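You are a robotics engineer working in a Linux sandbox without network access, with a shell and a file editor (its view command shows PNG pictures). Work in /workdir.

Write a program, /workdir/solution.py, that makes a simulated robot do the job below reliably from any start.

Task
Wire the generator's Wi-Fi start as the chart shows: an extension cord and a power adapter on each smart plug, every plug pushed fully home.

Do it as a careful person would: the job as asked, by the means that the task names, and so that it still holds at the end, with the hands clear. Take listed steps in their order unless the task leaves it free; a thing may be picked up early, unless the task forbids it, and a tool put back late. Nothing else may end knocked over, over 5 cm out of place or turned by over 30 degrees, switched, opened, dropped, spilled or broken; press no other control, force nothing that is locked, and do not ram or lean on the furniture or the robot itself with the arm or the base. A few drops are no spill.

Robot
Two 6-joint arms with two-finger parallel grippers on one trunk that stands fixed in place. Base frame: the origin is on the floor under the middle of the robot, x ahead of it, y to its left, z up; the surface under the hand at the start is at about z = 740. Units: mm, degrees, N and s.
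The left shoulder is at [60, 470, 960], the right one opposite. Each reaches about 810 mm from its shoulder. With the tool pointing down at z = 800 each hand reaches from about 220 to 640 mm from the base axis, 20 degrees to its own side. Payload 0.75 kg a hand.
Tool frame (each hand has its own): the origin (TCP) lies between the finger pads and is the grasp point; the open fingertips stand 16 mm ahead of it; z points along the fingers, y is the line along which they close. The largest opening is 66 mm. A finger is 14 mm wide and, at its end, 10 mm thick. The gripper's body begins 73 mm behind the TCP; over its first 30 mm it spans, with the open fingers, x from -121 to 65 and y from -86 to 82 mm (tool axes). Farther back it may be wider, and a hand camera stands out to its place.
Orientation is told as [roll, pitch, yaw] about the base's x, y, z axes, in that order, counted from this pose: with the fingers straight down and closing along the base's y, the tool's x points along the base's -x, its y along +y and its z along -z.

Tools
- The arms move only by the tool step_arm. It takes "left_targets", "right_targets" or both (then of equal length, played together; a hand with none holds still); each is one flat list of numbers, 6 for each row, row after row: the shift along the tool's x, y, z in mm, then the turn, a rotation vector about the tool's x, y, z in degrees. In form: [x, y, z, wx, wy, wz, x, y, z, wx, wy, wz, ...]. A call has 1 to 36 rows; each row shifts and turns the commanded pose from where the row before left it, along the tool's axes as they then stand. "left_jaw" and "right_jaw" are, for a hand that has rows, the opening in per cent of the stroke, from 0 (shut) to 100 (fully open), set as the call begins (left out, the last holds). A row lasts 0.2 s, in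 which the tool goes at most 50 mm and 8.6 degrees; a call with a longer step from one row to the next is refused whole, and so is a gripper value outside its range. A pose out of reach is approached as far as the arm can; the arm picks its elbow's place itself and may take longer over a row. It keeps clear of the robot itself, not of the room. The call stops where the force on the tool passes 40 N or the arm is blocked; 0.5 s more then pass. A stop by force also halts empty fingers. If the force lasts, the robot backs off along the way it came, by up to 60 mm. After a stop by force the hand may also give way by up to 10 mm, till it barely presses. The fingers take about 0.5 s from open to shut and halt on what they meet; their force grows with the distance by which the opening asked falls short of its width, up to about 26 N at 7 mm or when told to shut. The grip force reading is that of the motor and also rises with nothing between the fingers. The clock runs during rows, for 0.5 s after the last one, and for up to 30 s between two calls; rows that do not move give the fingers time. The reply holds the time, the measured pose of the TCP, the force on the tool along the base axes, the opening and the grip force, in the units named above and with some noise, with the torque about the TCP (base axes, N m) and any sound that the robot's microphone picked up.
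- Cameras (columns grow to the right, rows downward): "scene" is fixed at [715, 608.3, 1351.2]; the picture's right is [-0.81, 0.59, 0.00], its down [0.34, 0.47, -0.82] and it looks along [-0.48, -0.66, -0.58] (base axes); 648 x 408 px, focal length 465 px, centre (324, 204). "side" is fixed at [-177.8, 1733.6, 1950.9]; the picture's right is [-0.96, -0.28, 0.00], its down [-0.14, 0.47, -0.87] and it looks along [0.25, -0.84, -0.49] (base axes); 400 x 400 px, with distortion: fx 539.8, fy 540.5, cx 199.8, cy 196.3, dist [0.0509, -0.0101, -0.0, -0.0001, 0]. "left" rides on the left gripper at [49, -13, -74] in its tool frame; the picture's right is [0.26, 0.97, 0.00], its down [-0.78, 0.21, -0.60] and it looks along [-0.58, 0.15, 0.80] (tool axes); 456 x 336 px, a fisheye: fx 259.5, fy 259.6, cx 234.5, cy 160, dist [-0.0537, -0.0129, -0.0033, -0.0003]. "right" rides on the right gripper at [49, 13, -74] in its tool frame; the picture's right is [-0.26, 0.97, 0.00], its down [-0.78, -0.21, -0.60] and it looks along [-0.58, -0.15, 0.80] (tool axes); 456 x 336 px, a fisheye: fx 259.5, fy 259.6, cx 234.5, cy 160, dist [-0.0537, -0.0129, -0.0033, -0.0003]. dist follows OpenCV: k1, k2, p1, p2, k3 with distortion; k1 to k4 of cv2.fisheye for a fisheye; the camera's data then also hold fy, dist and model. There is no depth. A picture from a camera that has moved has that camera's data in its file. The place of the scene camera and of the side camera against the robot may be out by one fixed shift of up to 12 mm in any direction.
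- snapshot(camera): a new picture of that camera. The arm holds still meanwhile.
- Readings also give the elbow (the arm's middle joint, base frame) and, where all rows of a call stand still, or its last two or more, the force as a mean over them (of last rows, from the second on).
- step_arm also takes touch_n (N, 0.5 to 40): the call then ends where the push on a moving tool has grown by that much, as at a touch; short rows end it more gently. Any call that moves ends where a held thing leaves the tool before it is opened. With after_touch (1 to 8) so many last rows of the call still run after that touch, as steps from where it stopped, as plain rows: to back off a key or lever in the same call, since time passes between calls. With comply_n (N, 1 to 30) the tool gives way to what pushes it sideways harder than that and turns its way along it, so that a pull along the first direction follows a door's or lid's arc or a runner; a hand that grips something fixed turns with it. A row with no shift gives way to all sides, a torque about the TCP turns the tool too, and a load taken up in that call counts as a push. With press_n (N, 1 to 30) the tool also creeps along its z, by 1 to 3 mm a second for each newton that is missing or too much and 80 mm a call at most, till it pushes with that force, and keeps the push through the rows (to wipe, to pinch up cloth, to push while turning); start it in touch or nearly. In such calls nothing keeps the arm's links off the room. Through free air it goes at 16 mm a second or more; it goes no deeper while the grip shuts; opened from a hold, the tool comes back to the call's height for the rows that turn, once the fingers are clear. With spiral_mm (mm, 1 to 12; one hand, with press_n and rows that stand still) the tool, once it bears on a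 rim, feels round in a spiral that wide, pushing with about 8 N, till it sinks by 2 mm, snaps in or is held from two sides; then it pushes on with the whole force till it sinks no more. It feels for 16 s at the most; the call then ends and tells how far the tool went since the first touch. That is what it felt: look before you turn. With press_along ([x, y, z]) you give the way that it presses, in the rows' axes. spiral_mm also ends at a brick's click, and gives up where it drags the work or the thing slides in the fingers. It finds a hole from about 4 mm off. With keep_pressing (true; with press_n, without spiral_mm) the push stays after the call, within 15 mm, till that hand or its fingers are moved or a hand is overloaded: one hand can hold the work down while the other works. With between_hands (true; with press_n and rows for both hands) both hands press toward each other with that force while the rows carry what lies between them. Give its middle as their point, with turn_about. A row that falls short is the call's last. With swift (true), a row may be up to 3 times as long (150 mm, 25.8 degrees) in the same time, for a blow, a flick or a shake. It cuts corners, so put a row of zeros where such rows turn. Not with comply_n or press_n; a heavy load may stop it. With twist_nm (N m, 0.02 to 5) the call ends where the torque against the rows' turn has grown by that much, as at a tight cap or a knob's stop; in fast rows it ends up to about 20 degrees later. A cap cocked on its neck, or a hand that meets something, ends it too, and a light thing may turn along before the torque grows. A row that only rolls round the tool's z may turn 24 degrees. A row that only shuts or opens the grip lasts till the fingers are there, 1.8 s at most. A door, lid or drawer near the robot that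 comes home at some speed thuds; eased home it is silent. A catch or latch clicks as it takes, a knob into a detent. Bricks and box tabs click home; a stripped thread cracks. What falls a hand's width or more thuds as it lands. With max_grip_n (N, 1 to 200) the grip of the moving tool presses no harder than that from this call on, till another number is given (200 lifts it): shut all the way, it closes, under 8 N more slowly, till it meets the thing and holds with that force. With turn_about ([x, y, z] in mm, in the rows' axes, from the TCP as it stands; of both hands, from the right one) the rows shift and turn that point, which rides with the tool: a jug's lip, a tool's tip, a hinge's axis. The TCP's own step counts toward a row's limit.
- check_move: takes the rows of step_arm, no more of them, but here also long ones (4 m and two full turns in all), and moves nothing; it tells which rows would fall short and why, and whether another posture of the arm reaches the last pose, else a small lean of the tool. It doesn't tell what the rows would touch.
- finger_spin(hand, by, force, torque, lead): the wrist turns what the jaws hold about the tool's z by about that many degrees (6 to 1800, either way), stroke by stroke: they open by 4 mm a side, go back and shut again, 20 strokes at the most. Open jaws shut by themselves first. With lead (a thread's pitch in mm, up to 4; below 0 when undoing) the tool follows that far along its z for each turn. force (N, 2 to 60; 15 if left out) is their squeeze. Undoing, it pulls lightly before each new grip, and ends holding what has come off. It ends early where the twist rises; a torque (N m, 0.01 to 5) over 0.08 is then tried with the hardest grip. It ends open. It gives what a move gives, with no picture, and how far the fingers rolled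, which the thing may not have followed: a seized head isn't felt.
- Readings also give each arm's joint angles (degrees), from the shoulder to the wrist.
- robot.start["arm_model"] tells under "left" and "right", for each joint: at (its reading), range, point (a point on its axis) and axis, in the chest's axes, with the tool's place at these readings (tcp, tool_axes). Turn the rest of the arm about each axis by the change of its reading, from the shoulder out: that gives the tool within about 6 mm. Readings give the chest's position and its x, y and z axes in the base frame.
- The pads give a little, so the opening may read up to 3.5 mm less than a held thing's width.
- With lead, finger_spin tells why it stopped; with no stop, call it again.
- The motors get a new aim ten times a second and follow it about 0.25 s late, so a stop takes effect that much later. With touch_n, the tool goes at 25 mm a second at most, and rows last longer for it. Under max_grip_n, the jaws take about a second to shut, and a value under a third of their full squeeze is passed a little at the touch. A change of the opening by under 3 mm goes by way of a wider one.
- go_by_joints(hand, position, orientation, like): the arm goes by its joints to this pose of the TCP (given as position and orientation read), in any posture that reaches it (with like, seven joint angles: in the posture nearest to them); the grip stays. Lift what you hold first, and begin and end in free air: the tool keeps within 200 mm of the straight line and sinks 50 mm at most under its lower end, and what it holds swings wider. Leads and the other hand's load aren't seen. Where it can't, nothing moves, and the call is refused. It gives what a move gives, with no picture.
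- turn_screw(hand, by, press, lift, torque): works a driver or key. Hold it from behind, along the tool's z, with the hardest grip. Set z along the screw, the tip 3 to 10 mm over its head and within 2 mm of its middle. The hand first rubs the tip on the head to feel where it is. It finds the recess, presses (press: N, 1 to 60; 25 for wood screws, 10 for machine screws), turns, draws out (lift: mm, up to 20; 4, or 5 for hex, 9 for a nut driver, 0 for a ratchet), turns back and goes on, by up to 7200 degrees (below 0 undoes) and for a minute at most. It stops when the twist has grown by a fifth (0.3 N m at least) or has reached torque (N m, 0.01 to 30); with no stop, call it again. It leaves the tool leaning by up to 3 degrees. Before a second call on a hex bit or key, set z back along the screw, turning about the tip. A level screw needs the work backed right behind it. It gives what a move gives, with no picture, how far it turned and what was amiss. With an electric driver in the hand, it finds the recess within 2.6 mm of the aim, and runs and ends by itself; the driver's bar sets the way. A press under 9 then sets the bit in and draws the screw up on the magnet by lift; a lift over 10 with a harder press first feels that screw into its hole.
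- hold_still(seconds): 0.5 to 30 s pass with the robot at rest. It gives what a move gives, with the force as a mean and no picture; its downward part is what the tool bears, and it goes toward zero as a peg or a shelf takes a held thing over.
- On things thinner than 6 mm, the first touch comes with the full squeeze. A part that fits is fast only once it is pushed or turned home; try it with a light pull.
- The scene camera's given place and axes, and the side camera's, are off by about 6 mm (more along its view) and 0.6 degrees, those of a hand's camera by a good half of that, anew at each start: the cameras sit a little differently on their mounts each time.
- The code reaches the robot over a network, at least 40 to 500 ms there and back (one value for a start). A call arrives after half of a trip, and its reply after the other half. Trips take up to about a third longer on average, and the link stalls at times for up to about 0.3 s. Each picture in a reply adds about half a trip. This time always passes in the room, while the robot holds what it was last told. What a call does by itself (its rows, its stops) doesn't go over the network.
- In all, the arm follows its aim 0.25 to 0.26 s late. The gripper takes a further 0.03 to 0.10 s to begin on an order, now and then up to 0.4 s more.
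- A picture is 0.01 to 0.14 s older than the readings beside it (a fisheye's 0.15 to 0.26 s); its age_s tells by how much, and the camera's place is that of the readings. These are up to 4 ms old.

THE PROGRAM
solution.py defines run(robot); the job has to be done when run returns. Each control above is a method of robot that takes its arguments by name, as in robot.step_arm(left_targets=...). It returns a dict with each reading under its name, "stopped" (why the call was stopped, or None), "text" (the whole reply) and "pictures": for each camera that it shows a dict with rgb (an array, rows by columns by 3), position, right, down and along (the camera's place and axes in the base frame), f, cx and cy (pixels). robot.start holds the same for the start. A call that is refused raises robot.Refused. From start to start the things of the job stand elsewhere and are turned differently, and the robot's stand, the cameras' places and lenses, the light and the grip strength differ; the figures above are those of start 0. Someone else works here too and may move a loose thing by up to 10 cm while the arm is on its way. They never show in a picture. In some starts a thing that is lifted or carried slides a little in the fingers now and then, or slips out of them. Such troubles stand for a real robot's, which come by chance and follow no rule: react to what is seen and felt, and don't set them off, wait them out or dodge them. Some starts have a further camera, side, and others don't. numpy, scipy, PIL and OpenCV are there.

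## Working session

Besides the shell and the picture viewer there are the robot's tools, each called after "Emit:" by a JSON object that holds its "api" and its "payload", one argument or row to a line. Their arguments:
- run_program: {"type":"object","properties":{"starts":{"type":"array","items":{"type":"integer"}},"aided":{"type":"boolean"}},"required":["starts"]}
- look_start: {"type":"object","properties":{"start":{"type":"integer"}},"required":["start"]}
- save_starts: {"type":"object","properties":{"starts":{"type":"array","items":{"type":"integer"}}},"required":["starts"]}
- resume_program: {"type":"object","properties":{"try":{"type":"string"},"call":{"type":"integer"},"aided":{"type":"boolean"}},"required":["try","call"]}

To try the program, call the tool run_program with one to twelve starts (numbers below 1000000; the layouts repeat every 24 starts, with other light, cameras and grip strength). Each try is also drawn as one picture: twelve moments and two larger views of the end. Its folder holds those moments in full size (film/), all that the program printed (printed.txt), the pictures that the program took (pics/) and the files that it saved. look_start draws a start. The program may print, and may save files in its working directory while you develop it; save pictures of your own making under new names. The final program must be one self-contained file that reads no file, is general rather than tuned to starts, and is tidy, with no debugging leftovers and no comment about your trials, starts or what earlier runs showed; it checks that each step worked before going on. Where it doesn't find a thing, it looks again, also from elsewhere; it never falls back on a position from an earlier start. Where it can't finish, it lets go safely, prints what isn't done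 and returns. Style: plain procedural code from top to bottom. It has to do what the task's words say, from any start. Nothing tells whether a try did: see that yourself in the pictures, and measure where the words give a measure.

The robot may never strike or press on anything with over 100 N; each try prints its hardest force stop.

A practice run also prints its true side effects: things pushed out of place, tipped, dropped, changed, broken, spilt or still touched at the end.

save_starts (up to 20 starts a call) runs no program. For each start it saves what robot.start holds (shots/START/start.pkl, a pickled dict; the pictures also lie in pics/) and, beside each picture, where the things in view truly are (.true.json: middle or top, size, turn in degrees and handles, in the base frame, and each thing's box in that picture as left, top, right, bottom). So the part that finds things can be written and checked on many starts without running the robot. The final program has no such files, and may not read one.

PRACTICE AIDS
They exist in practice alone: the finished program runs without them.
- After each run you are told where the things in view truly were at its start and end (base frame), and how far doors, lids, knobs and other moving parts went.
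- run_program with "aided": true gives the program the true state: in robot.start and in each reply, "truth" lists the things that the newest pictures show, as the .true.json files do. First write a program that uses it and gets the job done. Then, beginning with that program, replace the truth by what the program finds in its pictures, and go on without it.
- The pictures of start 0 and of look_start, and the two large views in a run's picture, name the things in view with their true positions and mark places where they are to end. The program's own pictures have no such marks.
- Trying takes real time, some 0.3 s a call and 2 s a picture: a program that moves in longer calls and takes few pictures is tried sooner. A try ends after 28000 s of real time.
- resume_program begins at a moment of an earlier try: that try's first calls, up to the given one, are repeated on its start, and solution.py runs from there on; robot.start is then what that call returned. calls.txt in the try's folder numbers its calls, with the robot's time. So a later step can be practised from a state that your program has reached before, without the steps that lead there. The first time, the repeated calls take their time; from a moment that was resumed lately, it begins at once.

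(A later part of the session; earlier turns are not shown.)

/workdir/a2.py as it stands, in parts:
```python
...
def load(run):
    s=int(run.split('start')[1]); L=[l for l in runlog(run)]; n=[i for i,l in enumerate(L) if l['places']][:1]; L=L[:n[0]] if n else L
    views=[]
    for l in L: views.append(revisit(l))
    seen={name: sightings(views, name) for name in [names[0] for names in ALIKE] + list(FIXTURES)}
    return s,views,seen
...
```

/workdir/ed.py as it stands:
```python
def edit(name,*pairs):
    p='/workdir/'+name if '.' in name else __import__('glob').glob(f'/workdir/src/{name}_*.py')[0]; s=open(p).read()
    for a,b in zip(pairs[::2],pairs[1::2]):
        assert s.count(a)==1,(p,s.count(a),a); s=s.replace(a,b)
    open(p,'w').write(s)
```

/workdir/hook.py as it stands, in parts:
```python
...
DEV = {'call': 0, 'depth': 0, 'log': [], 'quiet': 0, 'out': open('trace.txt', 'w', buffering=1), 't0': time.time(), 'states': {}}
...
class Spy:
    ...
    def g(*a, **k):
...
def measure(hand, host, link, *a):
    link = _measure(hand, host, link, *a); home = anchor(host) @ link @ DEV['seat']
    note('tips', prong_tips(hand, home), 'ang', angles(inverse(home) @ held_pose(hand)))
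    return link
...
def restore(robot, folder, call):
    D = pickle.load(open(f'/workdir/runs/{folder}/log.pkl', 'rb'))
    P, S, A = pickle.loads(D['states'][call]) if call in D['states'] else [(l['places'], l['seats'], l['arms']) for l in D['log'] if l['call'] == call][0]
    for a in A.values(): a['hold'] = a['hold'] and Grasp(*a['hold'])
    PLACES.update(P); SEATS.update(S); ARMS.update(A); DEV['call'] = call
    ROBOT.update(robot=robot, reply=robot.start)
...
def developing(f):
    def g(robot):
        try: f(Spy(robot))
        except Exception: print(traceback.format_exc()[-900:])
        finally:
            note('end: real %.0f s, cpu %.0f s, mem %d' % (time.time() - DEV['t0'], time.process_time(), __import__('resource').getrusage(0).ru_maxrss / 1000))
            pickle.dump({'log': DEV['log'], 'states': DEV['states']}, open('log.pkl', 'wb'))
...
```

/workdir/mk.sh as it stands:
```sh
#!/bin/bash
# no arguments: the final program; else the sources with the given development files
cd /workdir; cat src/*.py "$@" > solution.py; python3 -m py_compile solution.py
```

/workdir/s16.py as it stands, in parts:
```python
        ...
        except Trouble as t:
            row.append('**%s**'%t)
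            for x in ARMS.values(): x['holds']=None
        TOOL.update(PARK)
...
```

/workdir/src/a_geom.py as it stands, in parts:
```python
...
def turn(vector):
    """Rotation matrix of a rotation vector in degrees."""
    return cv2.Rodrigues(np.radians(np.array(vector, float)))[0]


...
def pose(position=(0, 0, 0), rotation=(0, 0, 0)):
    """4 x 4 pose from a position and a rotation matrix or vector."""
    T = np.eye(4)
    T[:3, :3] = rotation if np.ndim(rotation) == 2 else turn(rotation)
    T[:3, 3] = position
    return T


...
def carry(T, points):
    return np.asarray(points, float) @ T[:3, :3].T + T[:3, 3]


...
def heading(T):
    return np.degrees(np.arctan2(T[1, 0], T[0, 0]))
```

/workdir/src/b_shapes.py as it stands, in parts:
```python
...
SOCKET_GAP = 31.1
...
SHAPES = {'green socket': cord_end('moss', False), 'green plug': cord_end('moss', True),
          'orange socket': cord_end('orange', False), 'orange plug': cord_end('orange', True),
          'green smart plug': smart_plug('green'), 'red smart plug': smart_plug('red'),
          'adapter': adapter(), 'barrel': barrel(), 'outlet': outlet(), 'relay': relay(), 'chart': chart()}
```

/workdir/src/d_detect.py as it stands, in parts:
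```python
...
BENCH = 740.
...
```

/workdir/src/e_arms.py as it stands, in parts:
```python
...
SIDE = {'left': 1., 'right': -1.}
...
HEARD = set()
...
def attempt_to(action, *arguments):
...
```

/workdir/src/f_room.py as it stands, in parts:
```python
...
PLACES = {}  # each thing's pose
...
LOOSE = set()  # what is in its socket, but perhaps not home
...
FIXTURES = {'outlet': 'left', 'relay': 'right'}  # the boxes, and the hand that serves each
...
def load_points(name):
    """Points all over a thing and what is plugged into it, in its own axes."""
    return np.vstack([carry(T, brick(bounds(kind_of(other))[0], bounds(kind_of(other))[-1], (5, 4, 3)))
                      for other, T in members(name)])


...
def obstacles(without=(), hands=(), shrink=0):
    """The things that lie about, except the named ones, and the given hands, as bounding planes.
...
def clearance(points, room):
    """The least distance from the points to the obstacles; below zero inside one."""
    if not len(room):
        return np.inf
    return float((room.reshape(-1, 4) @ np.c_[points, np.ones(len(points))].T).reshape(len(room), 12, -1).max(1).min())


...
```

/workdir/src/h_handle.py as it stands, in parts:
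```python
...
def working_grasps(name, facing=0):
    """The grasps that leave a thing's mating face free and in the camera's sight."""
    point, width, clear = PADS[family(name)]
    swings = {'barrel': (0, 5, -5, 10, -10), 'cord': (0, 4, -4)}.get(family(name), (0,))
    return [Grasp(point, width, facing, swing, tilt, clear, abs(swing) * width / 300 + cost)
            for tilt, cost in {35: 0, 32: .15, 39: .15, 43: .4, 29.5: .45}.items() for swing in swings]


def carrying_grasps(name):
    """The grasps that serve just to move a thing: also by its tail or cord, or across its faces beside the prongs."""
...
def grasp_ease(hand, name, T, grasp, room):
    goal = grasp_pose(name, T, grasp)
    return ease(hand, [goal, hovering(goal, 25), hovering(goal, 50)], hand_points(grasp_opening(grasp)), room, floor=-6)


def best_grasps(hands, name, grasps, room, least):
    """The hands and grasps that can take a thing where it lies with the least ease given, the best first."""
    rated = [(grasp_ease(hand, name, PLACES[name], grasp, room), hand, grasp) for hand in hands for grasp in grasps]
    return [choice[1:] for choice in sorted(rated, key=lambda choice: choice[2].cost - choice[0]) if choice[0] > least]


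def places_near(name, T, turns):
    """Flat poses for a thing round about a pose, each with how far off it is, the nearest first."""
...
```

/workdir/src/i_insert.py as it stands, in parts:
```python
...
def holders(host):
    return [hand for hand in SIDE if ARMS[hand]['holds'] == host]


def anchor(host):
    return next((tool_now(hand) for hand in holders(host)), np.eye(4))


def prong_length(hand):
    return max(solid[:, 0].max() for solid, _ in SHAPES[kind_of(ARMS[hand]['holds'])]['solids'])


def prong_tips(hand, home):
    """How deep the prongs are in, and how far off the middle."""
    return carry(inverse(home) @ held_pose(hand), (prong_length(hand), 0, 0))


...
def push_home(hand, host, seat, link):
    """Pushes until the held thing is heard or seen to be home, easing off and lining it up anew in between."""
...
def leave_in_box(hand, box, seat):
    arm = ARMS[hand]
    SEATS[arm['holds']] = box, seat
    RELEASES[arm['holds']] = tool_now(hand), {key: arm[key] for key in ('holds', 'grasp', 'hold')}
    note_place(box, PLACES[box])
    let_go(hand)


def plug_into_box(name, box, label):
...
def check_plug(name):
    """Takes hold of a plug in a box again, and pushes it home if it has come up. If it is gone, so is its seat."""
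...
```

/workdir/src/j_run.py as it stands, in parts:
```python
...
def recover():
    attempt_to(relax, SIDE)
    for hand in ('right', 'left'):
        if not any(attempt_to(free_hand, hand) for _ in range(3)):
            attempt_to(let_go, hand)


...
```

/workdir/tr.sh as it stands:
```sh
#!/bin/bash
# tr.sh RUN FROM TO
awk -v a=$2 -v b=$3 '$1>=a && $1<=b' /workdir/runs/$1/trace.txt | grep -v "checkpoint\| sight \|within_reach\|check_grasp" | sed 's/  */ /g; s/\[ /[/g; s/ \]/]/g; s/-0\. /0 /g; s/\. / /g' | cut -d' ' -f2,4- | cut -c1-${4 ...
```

View /workdir/v/a.png

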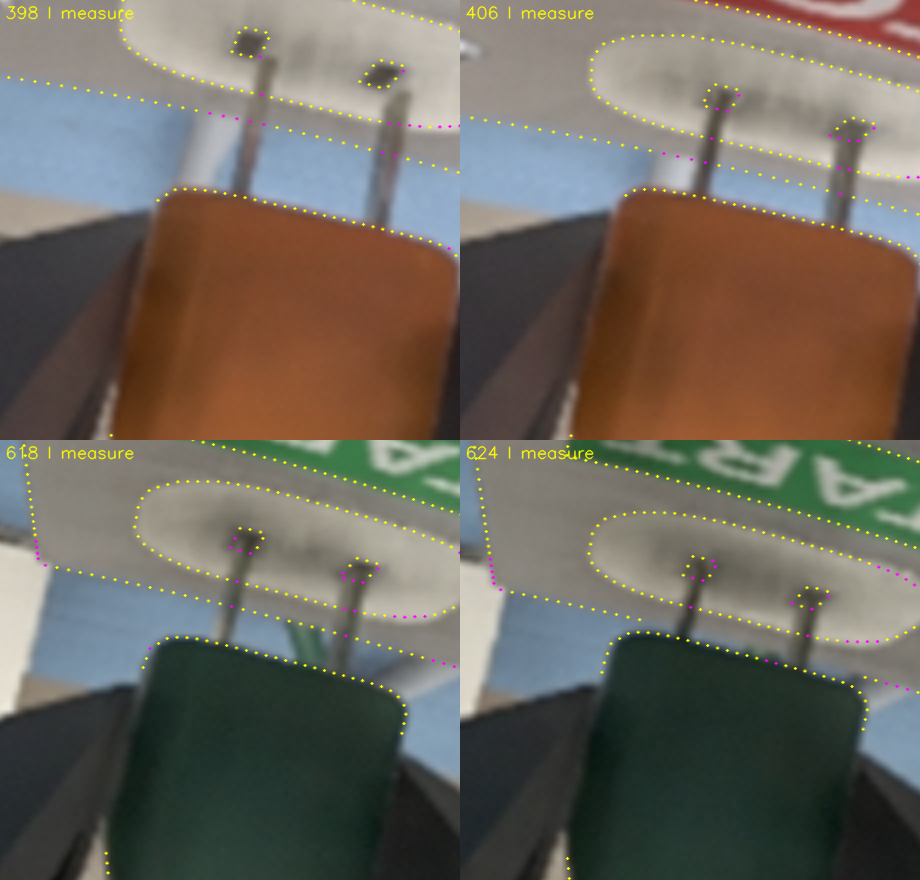

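```bash
cd /workdir && cat > t2.py <<'E'
def run(robot):
    restore(robot, '029_start35', 463)
    for x in FIXTURES: PLACES[x]=pose((*PLACES[x][:2, 3], BENCH + SHAPES[x]['rest']), (0, 0, heading(PLACES[x])))
    seat = DEV['seat'] = pose((0, SOCKET_GAP, 0), turn((0, 0, 180)) @ turn((0, 90, 0)))
    link = measure('left', 'outlet', PLACES['outlet'], True)
    push_home('left', 'outlet', seat, link)
    leave_in_box('left', 'outlet', seat)
    plug_into_box('green plug', 'outlet', 'START')
    print(LOOSE)
    check_plug('orange plug')
    recover()
run = developing(run)
E
./mk.sh hook.py t2.py; sed -n 460,466p runs/029_start35/calls.txt | cut -c1-100
```

```text
460 1113.1 s step_arm
461 1113.4 s snapshot
462 1115.7 s step_arm
463 1116.0 s snapshot
464 1118.1 s step_arm
465 1120.3 s step_arm
466 1122.1 s step_arm
```

Emit:
{"api": "resume_program", "payload": {
  "try": "029_start35",
  "call": 463
}}

```text
start 35: the program ran to its end; ended at 1423 s after 141 calls; force stops 0; side effects: none; picture: runs/030_start35/film.png
truly, at the start (base frame, mm): short orange extension cord middle [422.0, 247.0, 747.0]; short orange cord socket middle [479.0, 106.0, 751.0], turned -147.0 degrees; short orange cord plug middle [530.0, 129.0, 750.0], turned -147.0 degrees; short green extension cord middle [391.0, 127.0, 745.0]; short green cord socket middle [302.0, 5.0, 750.0], turned 158.0 degrees; short green cord plug middle [354.0, -32.0, 750.0], turned 155.0 degrees; adapter lead middle [510.0, -468.0, 743.0]; power adapter middle [462.0, -300.0, 755.0], turned 5.0 degrees; barrel plug middle [526.0, -291.0, 746.0], turned 5.0 degrees; adapter lead middle [400.0, -328.0, 743.0]; power adapter middle [392.0, -195.0, 755.0], turned 37.0 degrees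; barrel plug middle [441.0, -154.0, 746.0], turned 37.0 degrees; green taped smart plug middle [456.0, -81.0, 755.0], turned 178.0 degrees; red taped smart plug middle [540.0, -66.0, 755.0], turned -175.0 degrees
truly, at the end (base frame, mm): short orange extension cord middle [594.0, 309.0, 916.0]; short orange cord socket middle [612.0, 294.0, 767.0], turned 98.0 degrees; short orange cord plug middle [597.0, 231.0, 797.0], turned 90.0 degrees; short green extension cord middle [552.0, 277.0, 835.0]; short green cord socket middle [448.0, 162.0, 758.0], turned 144.0 degrees; short green cord plug middle [597.0, 170.0, 798.0], turned 90.0 degrees; adapter lead middle [544.0, -318.0, 770.0]; power adapter middle [495.0, -102.0, 755.0], turned 21.0 degrees; barrel plug middle [600.0, -289.0, 792.0], turned 77.0 degrees; adapter lead middle [469.0, -191.0, 761.0]; power adapter middle [400.0, 95.0, 755.0], turned -35.0 degrees; barrel plug middle [600.0, -351.0, 792.0], turned 133.0 degrees; green taped smart plug middle [421.0, 133.0, 755.0], turned 145.0 degrees; red taped smart plug middle [459.0, -3.0, 755.0], turned -159.0 degrees
set()
```

```bash
cd /workdir && ./tr.sh 030_start35 463 620 130 | grep -v "pair\|run_up\|fit m" | cut -c1-100 | head -120
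```

```text
464 tips [2.3 0.6 -0.6] ang [0.3 0.5 0.]
464 push left outlet [0 31 0.]/180 [599 201 779.]/0 33
465 l p[588.5 231.8 810.8] F[3.9 -2.2 3.7] o25.5
466 l p[588.5 231.7 809.6] F[6.1 -0.9 7.8] o25.5
467 l p[588.4 231.8 806.7] F[11.1 -2.7 6.9] o25.5
468 l p[588.3 231.8 803.3] F[8.4 -2.6 12.3] o25.5
469 l p[588.3 232.1 802.8] F[5 -0.9 15.4] o25.5
470 l p[588.2 232.1 802.3] F[7 -1 17.9] o25.5
471 l p[588 232.2 802.2] F[7.7 -1 19.8] o25.5
472 l p[587.9 232.4 801.9] F[10.6 -2.4 20.6] o25.5
473 l p[588 232.6 801.2] F[14.8 -4.2 21.9] o25.5
475 tips [11.7 1.6 3.6] ang [-0.5 0 1.2]
475 push left outlet [0 31 0.]/180 [602 202 778.]/-0 42
476 l p[588.2 231.6 799.9] F[-11 4.6 12.2] o25.5
477 l p[588.1 231.8 799.3] F[-12.6 4.1 17.3] o25.5
478 l p[588.2 231.9 799.] F[-10.8 4.6 21.2] o25.5
479 TEXT ['heard: snap']
479 l p[588.3 231.9 798.6] F[-9 3.2 20.3] o25.5
480 let_go left
482 plug_into_box green plug outlet START
482 park right
482 pick left green plug
482 find left green plug
482 glance left green plug [355.5 -36.3 750.5] 0 200
484 fetch left green plug  0
484 take left green plug G((-40, 0) f180 s0 t-50) False
489 before shutting: miss (base) [-0.9 -0.8 0.2] F [-0.4 1.8 2.3]
491 opening 15.9
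491 put_down left [355 -77 750.]/-79
493 let_go left
495 find left green plug
495 glance left green plug [352.9 -65.6 749.3] 0 200
497 take left green plug G((-14, 0) f0 s0 t35) True
502 before shutting: miss (base) [-1.8 -2.5 -1.8] F [-2.7 4 3.]
504 opening 25.7
505 pads [-13 0.1 1.3] lean 35
506 insert left outlet [0 -31 0.]/180
507 pads [-13.1 0.1 1.4] lean 35
509 tips [-4.1 -2.6 1.1] ang [-0.9 0 -0.1]
509 enter left outlet [0 -31 0.]/180 [599 201 779.]/0
511 tips [-0.2 0.4 2.4] ang [-0.1 -0.5 0.]
513 tips [-0.7 0.4 1.5] ang [0.2 -0.1 0.3]
515 tips [-0.2 1.6 0.6] ang [0.2 0.1 0.4]
518 tips [-0.8 -2.2 0.5] ang [-0.2 0 -0.1]
520 tips [-3.2 -1.8 -0.] ang [-0.4 0.2 0.1]
522 tips [-1.3 -1.3 0.1] ang [-0.1 0 -0.1]
524 tips [2.5 0.1 -0.6] ang [-0.2 0.1 0.1]
524 push left outlet [0 -31 0.]/180 [600 201 779.]/-0 33
525 l p[592.3 169.8 807.3] F[1.6 -1.3 6.6] o25.7
526 l p[592.5 170.1 804.9] F[5.4 -1.7 8.5] o25.7
527 l p[592.5 170.2 803.] F[5.9 -1.6 10.4] o25.7
528 l p[592.7 170.4 801.6] F[3 -1.3 14.9] o25.7
529 l p[592.6 170.5 801.1] F[7.6 -2.3 17.7] o25.7
530 l p[592.4 170.2 800.8] F[4.3 -2.1 19.] o25.7
531 l p[592.3 170.3 800.6] F[9.8 -4.6 20.8] o25.7
532 l p[592 170.5 800.1] F[14.3 -6.3 19.4] o25.7
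533 l p[591.9 170.5 799.6] F[12.9 -5.2 19.2] o25.7
535 tips [12.8 0.1 0.] ang [-0.1 -0.5 0.7]
535 push left outlet [0 -31 0.]/180 [600 201 779.]/0 42
536 l p[592 170.2 798.9] F[-2 2.3 6.8] o25.7
537 l p[592 170.1 798.8] F[1.5 -0.1 12.1] o25.7
538 l p[592.1 170.1 798.6] F[-0.9 2.1 15.] o25.7
539 l p[591.9 170.2 798.5] F[2.6 -1.1 15.] o25.7
540 l p[591.6 170.4 798.2] F[8.1 -3.8 14.9] o25.7
541 TEXT ['heard: snap']
541 l p[591.8 170.2 797.8] F[7.2 -3 16.5] o25.7
542 let_go left
544 check_plug orange plug
544 park right
546 before shutting: miss (base) [-6.7 58.6 -10.3] F [-3.1 2.5 1.5]
548 pads [-15.5 0 6.1] lean 33
549 tips [13.8 -61.3 2.7] ang [-0.6 -1.2 0.1]
549 push left outlet [0 31 0.]/180 [600 201 778.]/-1 33
550 l p[585.7 231.9 799.3] F[-8.4 3.3 10.2] o25.5
551 l p[585.5 231.9 799.1] F[-8.4 2.3 15.3] o25.5
552 l p[585.5 231.9 799.] F[-7.3 2.6 17.9] o25.5
553 l p[585.5 232.1 799.] F[-2.5 0.4 19.2] o25.5
554 l p[585.6 232.1 798.9] F[-6.9 2.6 21.] o25.5
555 l p[585.5 232.3 798.9] F[0.1 0.5 24.2] o25.5
556 l p[585.5 232.3 798.8] F[-2.2 1.4 24.7] o25.5
557 l p[585.5 232.4 798.8] F[0.4 -0.7 29.] o25.5
558 l p[585.6 232.4 798.7] F[-1.7 0.2 30.5] o25.5
560 tips [14.1 -61.5 1.6] ang [-0.2 -0.2 0.8]
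560 push left outlet [0 31 0.]/180 [599 201 778.]/-1 42
561 l p[585.4 232 799.1] F[-3.3 1.6 7.5] o25.5
562 l p[585.4 232 799.] F[-2.9 1.8 12.1] o25.5
563 l p[585.5 232 798.9] F[-3.3 1.8 17.] o25.5
564 l p[585.4 232.1 798.9] F[0.4 0.7 16.6] o25.5
565 l p[585.4 232.1 799.] F[3.4 -0.4 17.9] o25.5
566 l p[585.4 232.2 798.9] F[4.6 -1.1 20.7] o25.5
567 l p[585.4 232.3 798.9] F[4.8 -2.5 21.2] o25.5
568 l p[585.5 232.3 798.9] F[5.9 -1.4 25.6] o25.5
569 l p[585.5 232.4 798.7] F[3.4 -0.5 28.2] o25.5
570 l p[585.4 232.6 798.9] F[13.8 -2.8 29.9] o25.5
572 tips [14.1 -61.7 1.4] ang [-0.2 0.1 0.7]
572 push left outlet [0 31 0.]/180 [599 201 778.]/-0 48
573 l p[585.1 232.1 798.9] F[0 -0.5 5.9] o25.5
574 l p[585.1 232.1 798.9] F[1.7 -0.1 11.9] o25.5
575 l p[585.1 232.1 798.9] F[3 -0.4 14.4] o25.5
576 l p[585.1 232.2 798.9] F[5.4 -1.2 14.3] o25.5
577 l p[585.2 232.2 798.8] F[5.2 -1.7 17.7] o25.5
578 l p[585.1 232.3 798.8] F[6.8 -1.8 19.4] o25.5
579 l p[585.1 232.4 798.8] F[9.6 -3.5 20.9] o25.5
580 l p[585.1 232.5 798.8] F[13.5 -4.6 23.1] o25.5
581 l p[584.9 232.5 798.9] F[15.6 -4.9 22.4] o25.5
582 l p[585 232.4 798.8] F[15.2 -4.5 25.5] o25.5
583 l p[585.1 232.5 798.8] F[12.7 -4.3 29.7] o25.5
584 l p[585.1 232.6 798.8] F[13.1 -4.4 31.3] o25.3
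586 tips [14.1 -61.8 1.4] ang [-0.2 0.2 0.6]
586 push left outlet [0 31 0.]/180 [599 202 778.]/-0 48
587 l p[584.7 232 799.] F[2.6 -0.8 2.7] o25.5
588 l p[584.9 232.1 798.8] F[0 -0.5 11.6] o25.5
589 l p[584.9 232.1 798.8] F[2.8 0 13.3] o25.5
590 l p[584.9 232.2 798.8] F[3.7 -0.4 16.2] o25.5
591 l p[585 232.3 798.8] F[5.2 -2.2 18.7] o25.5
592 l p[584.9 232.3 798.8] F[7.4 -1.9 18.8] o25.5
593 l p[584.8 232.4 798.9] F[13.2 -3.1 19.1] o25.5
594 l p[584.7 232.5 798.9] F[14.9 -4.9 19.7] o25.5
595 l p[584.7 232.5 798.9] F[18.1 -5.5 22.8] o25.5
596 l p[584.7 232.6 798.9] F[17.4 -5.7 24.7] o25.5
```

View /workdir/runs/030_start35/film.png

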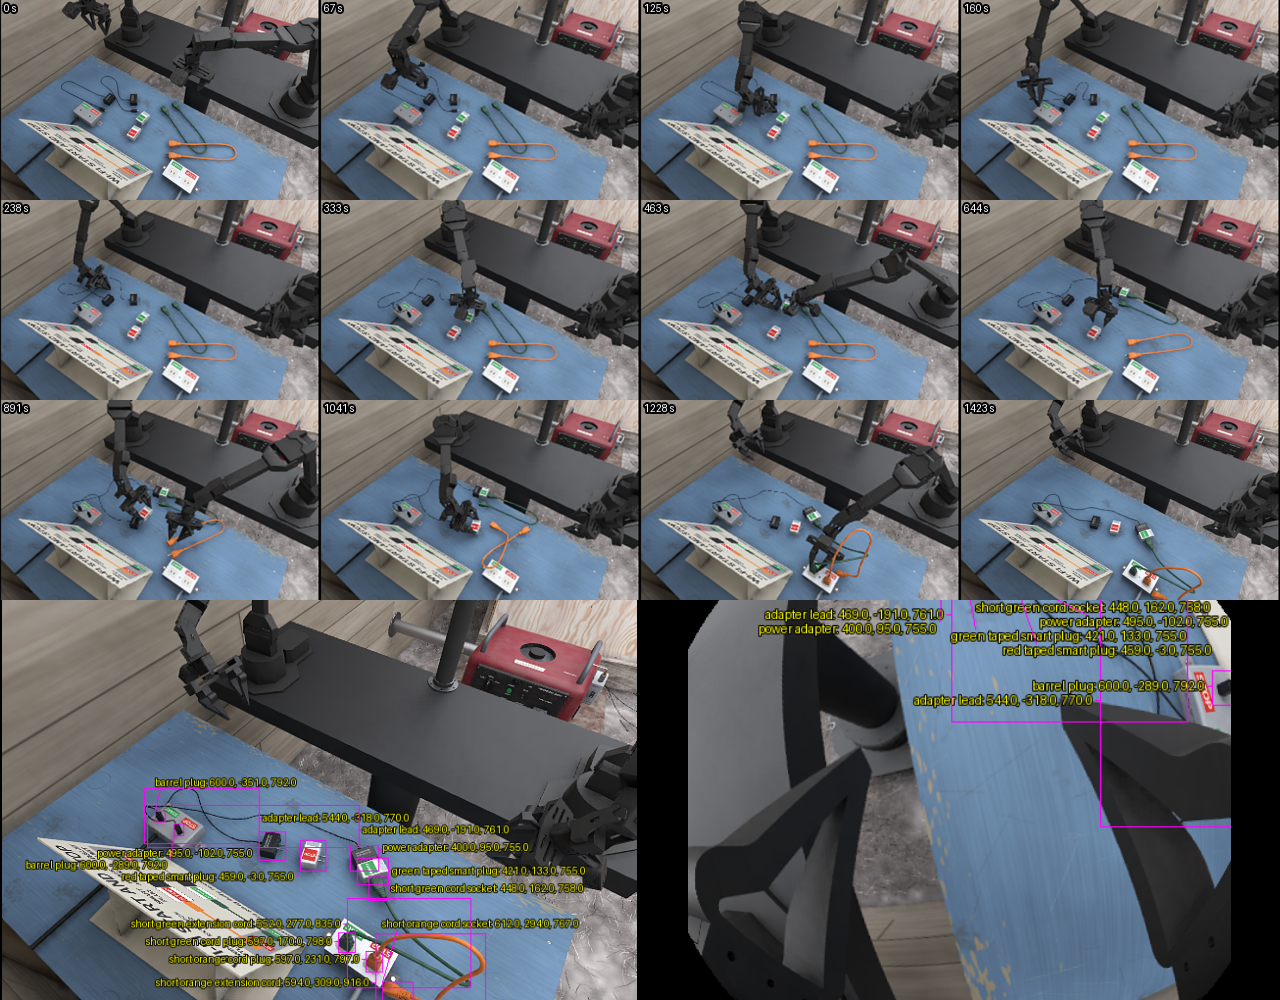

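```bash
cd /workdir && ls runs/029_start35/film | tr '\n' ' '; python3 -c "
import cv2,glob,numpy as np
ims=[cv2.imread(sorted(glob.glob('runs/%s_start35/film/*'%r))[k]) for r,k in (('029',8),('030',9))]
print([i.shape for i in ims]); cv2.imwrite('v/a.png',np.hstack(ims))"
```

```text
00_0s.png 01_68s.png 02_145s.png 03_217s.png 04_304s.png 05_496s.png 06_688s.png 07_1059s.png 08_1243s.png 09_1460s.png 10_1795s.png 11_2089s.png [(400, 640, 3), (400, 640, 3)]
```

View /workdir/v/a.png

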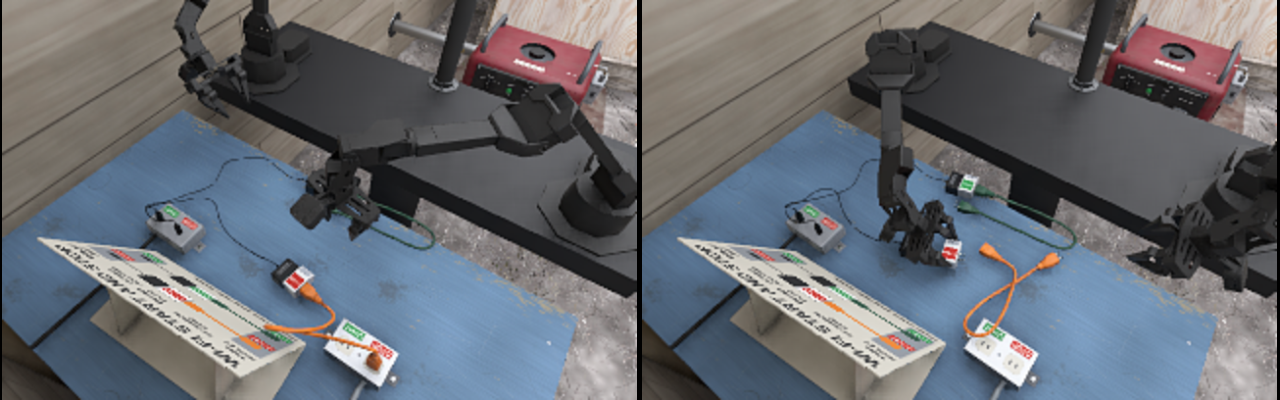

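```bash
cd /workdir && python3 - <<'E'
from ed import edit
edit('i','''    for most in (33, 42, 48, 48):
        attempt_to(push, hand, host, seat, link, most)
        attempt_to(relax, [hand] + holders(host))
        if 'snap' in HEARD:
            LOOSE.discard(name)
            return
        with suppress(Trouble):
            link = measure(hand, host, link)
            if most > 33 and prong_tips(hand, anchor(host) @ link @ seat)[0] > prong_length(hand) - .3:
                LOOSE.discard(name)
                return
''','''    gaps = []
    for most in (30, 42, 48, 48):
        attempt_to(push, hand, host, seat, link, most)
        attempt_to(relax, [hand] + holders(host))
        if 'snap' not in HEARD:
            with suppress(Trouble):
                link = measure(hand, host, link)
                gaps.append(prong_length(hand) - prong_tips(hand, anchor(host) @ link @ seat)[0])
        if 'snap' in HEARD or len(gaps) > 2 and max(gaps[-2:]) < 1.3:
            LOOSE.discard(name)
            return
''')
E
(python3 s16.py 'range(12)' 0 > /tmp/p0.txt 2>&1 &) ; python3 s16.py 'range(12,24)' 1 > /tmp/p1.txt 2>&1; sleep 20; cat /tmp/p0.txt /tmp/p1.txt
```

```text
0 36s fetch r STOP barrel; (STOP barrel by 128); fetch r START adapter; fetch l green socket; (green socket by 181); meet green socket [ 48. -63.  40.]; (greenS by 203); fetch r redS; (redS by 100); fetch r STOP adapter; fetch l or socket; (or socket by 145); meet or socket [-42. -90.  60.]; (redS by 144)
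1 17s fetch r STOP barrel; (STOP barrel by 141); fetch r redS; fetch r STOP adapter
2 38s fetch r redS; (redS by 106); fetch l or socket; (redS by 82); fetch l or plug; (or plug by 139)
3 10s fetch r redS; (redS by 176)
4 14s (greenS by 56); fetch r redS; (redS by 98); (redS by 56)
5 11s fetch r redS; (redS by 104)
6 11s fetch r redS; (redS by 72)
7 67s fetch r STOP barrel; (STOP barrel by 113); fetch r START adapter; (greenS by 62); fetch r redS; (redS by 65); fetch r or socket; (or socket by 75); **the or plug is out of reach**
8 9s fetch r STOP barrel; (STOP barrel by 116); fetch l redS; (redS by 80)
9 26s fetch r redS; (redS by 93); fetch r STOP adapter; fetch l or socket; (or socket by 86); (redS by 100)
10 21s fetch r STOP barrel; (STOP barrel by 114); fetch r redS; fetch r STOP adapter; fetch l or plug; (or plug by 107)
11 8s fetch r STOP barrel; (STOP barrel by 152); fetch r greenS; (greenS by 54); fetch r redS; (redS by 86); fetch l or plug
12 27s fetch r STOP barrel; (STOP barrel by 128); fetch r START adapter; (greenS by 80); fetch r STOP adapter; fetch l or plug; (or plug by 184)
13 25s fetch r STOP barrel; (greenS by 64); fetch l redS; (redS by 166); fetch l or plug; (or plug by 184)
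14 22s (greenS by 189); fetch l redS; (redS by 235); (redS by 163)
15 19s fetch r STOP barrel; (STOP barrel by 116); fetch r STOP adapter; **the or socket is out of reach**; fetch l or plug; (or plug by 119)
16 40s fetch r START barrel; fetch r STOP barrel; (STOP barrel by 82); fetch l green socket; (greenS by 164); fetch r redS; (redS by 233)
17 23s fetch r STOP barrel; (STOP barrel by 52); (greenS by 107); fetch l redS; (redS by 87); (redS by 60); (redS by 99); fetch l or plug
18 13s fetch r redS; (redS by 72); fetch l green plug; (green plug by 89)
19 12s fetch r STOP barrel; (STOP barrel by 87); fetch l redS; (redS by 90)
20 18s fetch r STOP barrel; (STOP barrel by 82); fetch r greenS; fetch r redS; fetch l or plug; (or plug by 144)
21 14s fetch r redS; (redS by 139); fetch l or socket; **the or plug is out of reach**
22 10s fetch r STOP barrel; fetch r redS
23 39s fetch r STOP barrel; (STOP barrel by 84); (greenS by 50); fetch l green socket; (green socket by 134); fetch r redS; (redS by 213); fetch l or socket; (redS by 147); fetch l or plug; (or plug by 95); fetch l green plug
```

```bash
cd /workdir && python3 - <<'E'
import pickle,cv2,numpy as np
I=pickle.load(open('/tmp/ims0.pkl','rb'))+pickle.load(open('/tmp/ims1.pkl','rb'))
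cv2.imwrite('v/b1.png',cv2.resize(np.hstack([I[k] for k in (7,15,21)]),None,fx=1.5,fy=1.5))
ims=[cv2.imread(f'shots/{k}/pics/000_scene.png') for k in (7,15,21)]
a=np.hstack([cv2.resize(i[60:400,60:560],None,fx=1.2,fy=1.2) for i in ims]); b=cv2.imread('v/b1.png')
b=np.pad(b,((0,0),(0,a.shape[1]-b.shape[1]),(0,0)))
cv2.imwrite('v/a.png',np.vstack([a,b]))
L={**pickle.load(open('lay0.pkl','rb')),**pickle.load(open('lay1.pkl','rb'))}
for k in (7,15,21): print(k,{n:(T[:2,3].round().tolist(),round(np.degrees(np.arctan2(T[1,0],T[0,0])))) for n,T in L[k][0].items() if 'orange' in n or 'green' in n or n=='outlet' or 'red' in n})
E
```

```text
7 {'outlet': ([547.0, 151.0], 1), 'green socket': ([259.0, 25.0], -120), 'green plug': ([311.0, -5.0], -120), 'green smart plug': ([349.0, -65.0], 99), 'red smart plug': ([478.0, -98.0], 59), 'orange socket': ([510.0, -46.0], -112), 'orange plug': ([566.0, -68.0], -111)}
15 {'outlet': ([600.0, 250.0], 0), 'green socket': ([342.0, 126.0], -110), 'green plug': ([406.0, 105.0], -110), 'green smart plug': ([417.0, 12.0], 123), 'red smart plug': ([516.0, 16.0], 98), 'orange socket': ([528.0, 132.0], -90), 'orange plug': ([566.0, 146.0], -61)}
21 {'outlet': ([598.0, 199.0], 0), 'green socket': ([323.0, 101.0], -87), 'green plug': ([383.0, 104.0], -87), 'green smart plug': ([457.0, 15.0], 102), 'orange socket': ([494.0, 78.0], -121), 'orange plug': ([542.0, 44.0], -126), 'red smart plug': ([585.0, -28.0], 66)}
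```

View /workdir/v/a.png

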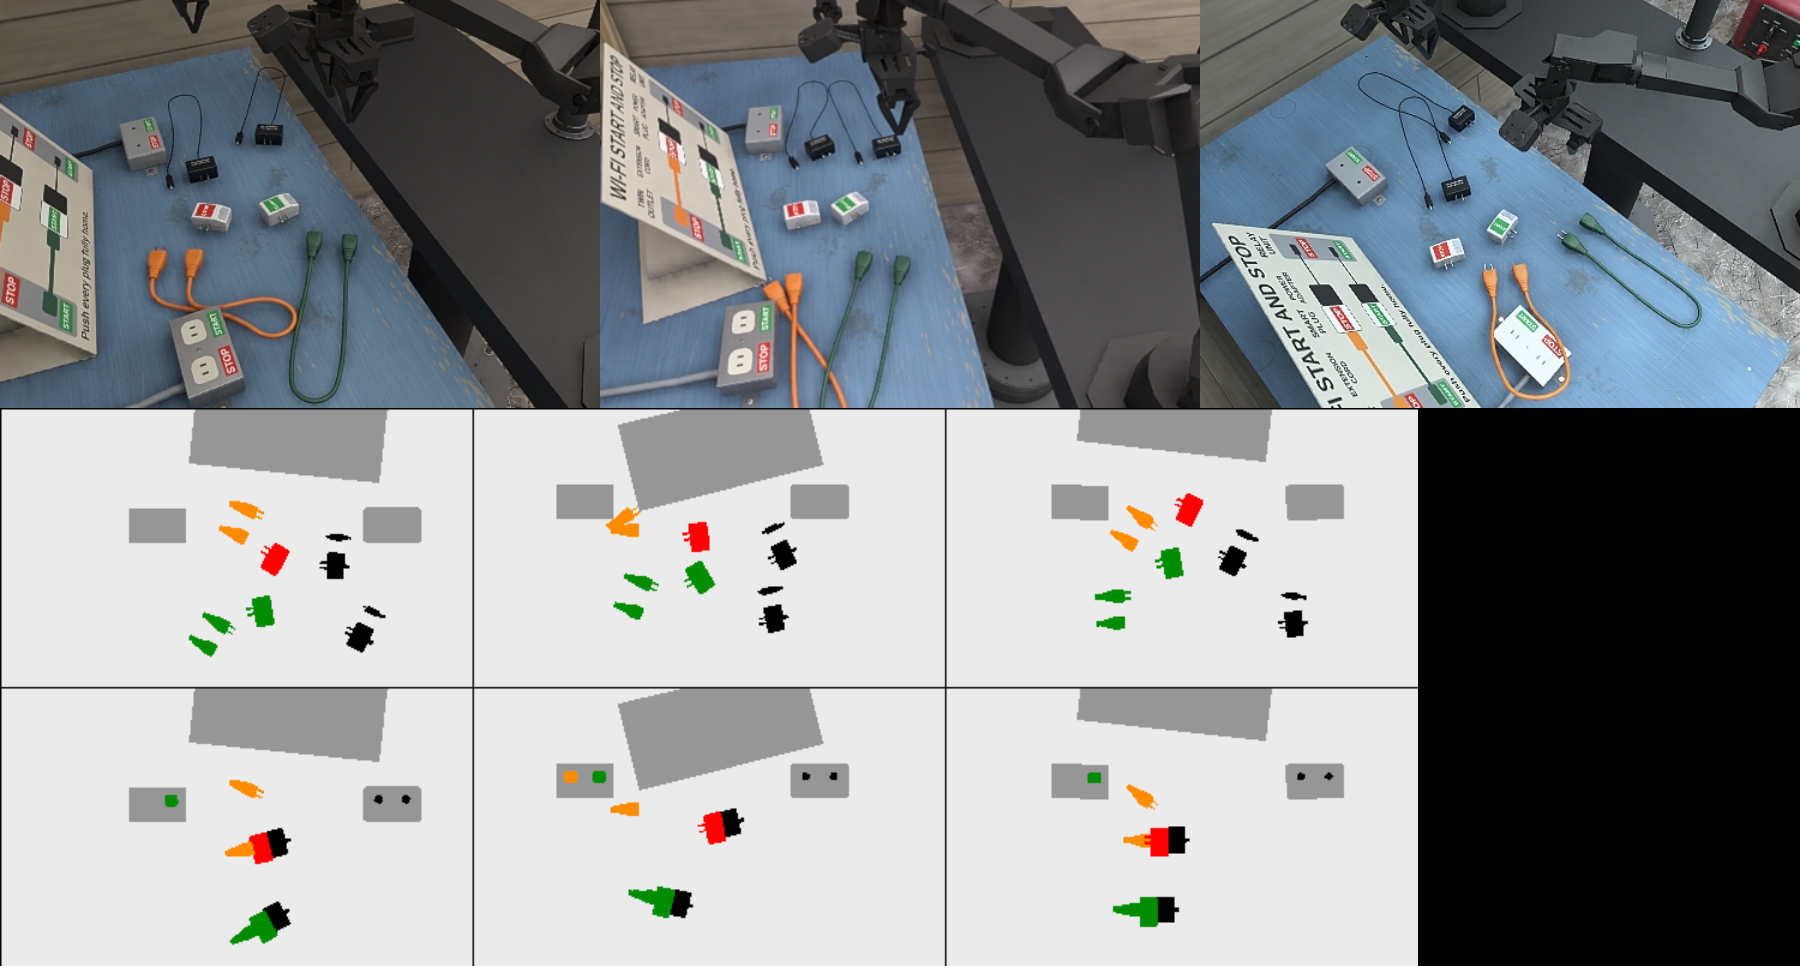

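```bash
cd /workdir && cat > s28.py <<'E'
import sys; sys.argv=['',sys.argv[1],'9']
src=open('s16.py').read().replace("            row.append('**%s**'%t)\n","            row.append('**%s**'%t); why(str(t))\n").replace("ims=[]\n",'''ims=[]
def why(t):
    n=t[4:t.index(' is ')]
    for sl in (0,8):
        room=obstacles([n],shrink=sl); B=best_grasps(SIDE,n,carrying_grasps(n),room,0)
        print(n,'slack',sl,len(B),[(h[0],g.point[0],g.facing,g.swing,g.tilt,round(grasp_ease(h,n,PLACES[n],g,room),1)) for h,g in B[:12:2]])
    room=obstacles([n]); body=load_points(n); g0=working_grasps(n)[0]; ok=[]
    for way,T in places_near(n,PLACES[n],(0,15,-15,30,-30,45,-45,60,-60)):
        if clearance(carry(T,body),room)>8 and grasp_ease('left',n,T,g0,room)>.6:
            sp=min(grasp_ease('left',n,T@pose(rotation=(0,0,y)),g0,room) for y in (12,-12))
            if sp>0: ok.append((round(way),T[:2,3].round().tolist(),round(heading(T)),[round(grasp_ease(h,n,T,g,room),1) for h,g in B[:12:2]]))
            if len(ok)>7: break
    print(*ok,sep='\\n')
''')
exec(src)
E
python3 s28.py '[7,21,15]'
```

```text
orange plug slack 0 26 [('r', -14, 0, 0, -43, np.float64(0.8)), ('r', -14, 0, 0, -35, np.float64(0.7)), ('r', -14, 180, -12, 35, np.float64(0.9)), ('r', -14, 0, -12, -43, 0.6), ('r', -14, 0, 0, -24, np.float64(0.2)), ('r', -14, 180, -12, 24, np.float64(0.4))]
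orange plug slack 8 26 [('r', -14, 0, 0, -43, np.float64(0.8)), ('r', -14, 0, 0, -35, np.float64(0.7)), ('r', -14, 180, -12, 35, np.float64(0.9)), ('r', -14, 0, -12, -43, 0.6), ('r', -14, 0, 0, -24, np.float64(0.2)), ('r', -14, 180, -12, 24, np.float64(0.4))]
(145, [496.0, -8.0], -66, [np.float64(-0.7), np.float64(-0.8), -0.1, -0.7, np.float64(-1.0), np.float64(-0.2)])
(261, [456.0, 112.0], -66, [np.float64(-1.3), np.float64(-1.2), np.float64(-1.2), np.float64(-1.3), np.float64(-1.0), np.float64(-1.0)])
(278, [456.0, 132.0], -66, [np.float64(-1.3), np.float64(-1.2), np.float64(-1.2), np.float64(-1.3), np.float64(-1.0), np.float64(-1.0)])
7 25s fetch r STOP barrel; (STOP barrel by 113); fetch r START adapter; (greenS by 62); fetch r redS; (redS by 65); fetch r or socket; (or socket by 75); **the or plug is out of reach**
orange plug slack 0 0 []
orange plug slack 8 0 []
(215, [462.0, 244.0], -126, [])
(220, [489.0, 222.0], -96, [])
(224, [442.0, 244.0], -126, [])
(224, [485.0, 243.0], -111, [])
(225, [515.0, 203.0], -66, [])
(230, [465.0, 243.0], -111, [])
(233, [422.0, 244.0], -126, [])
(235, [492.0, 222.0], -81, [])
21 7s fetch r redS; (redS by 139); fetch l or socket; **the or plug is out of reach**
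orange socket slack 0 0 []
orange socket slack 8 0 []
(55, [491.0, 133.0], -75, [])
(57, [488.0, 172.0], -90, [])
(58, [514.0, 114.0], -60, [])
(60, [491.0, 153.0], -75, [])
(60, [511.0, 93.0], -75, [])
(72, [491.0, 93.0], -75, [])
(72, [491.0, 173.0], -75, [])
(75, [494.0, 154.0], -60, [])
15 7s fetch r STOP barrel; (STOP barrel by 116); fetch r STOP adapter; **the or socket is out of reach**; fetch l or plug; (or plug by 119)
```

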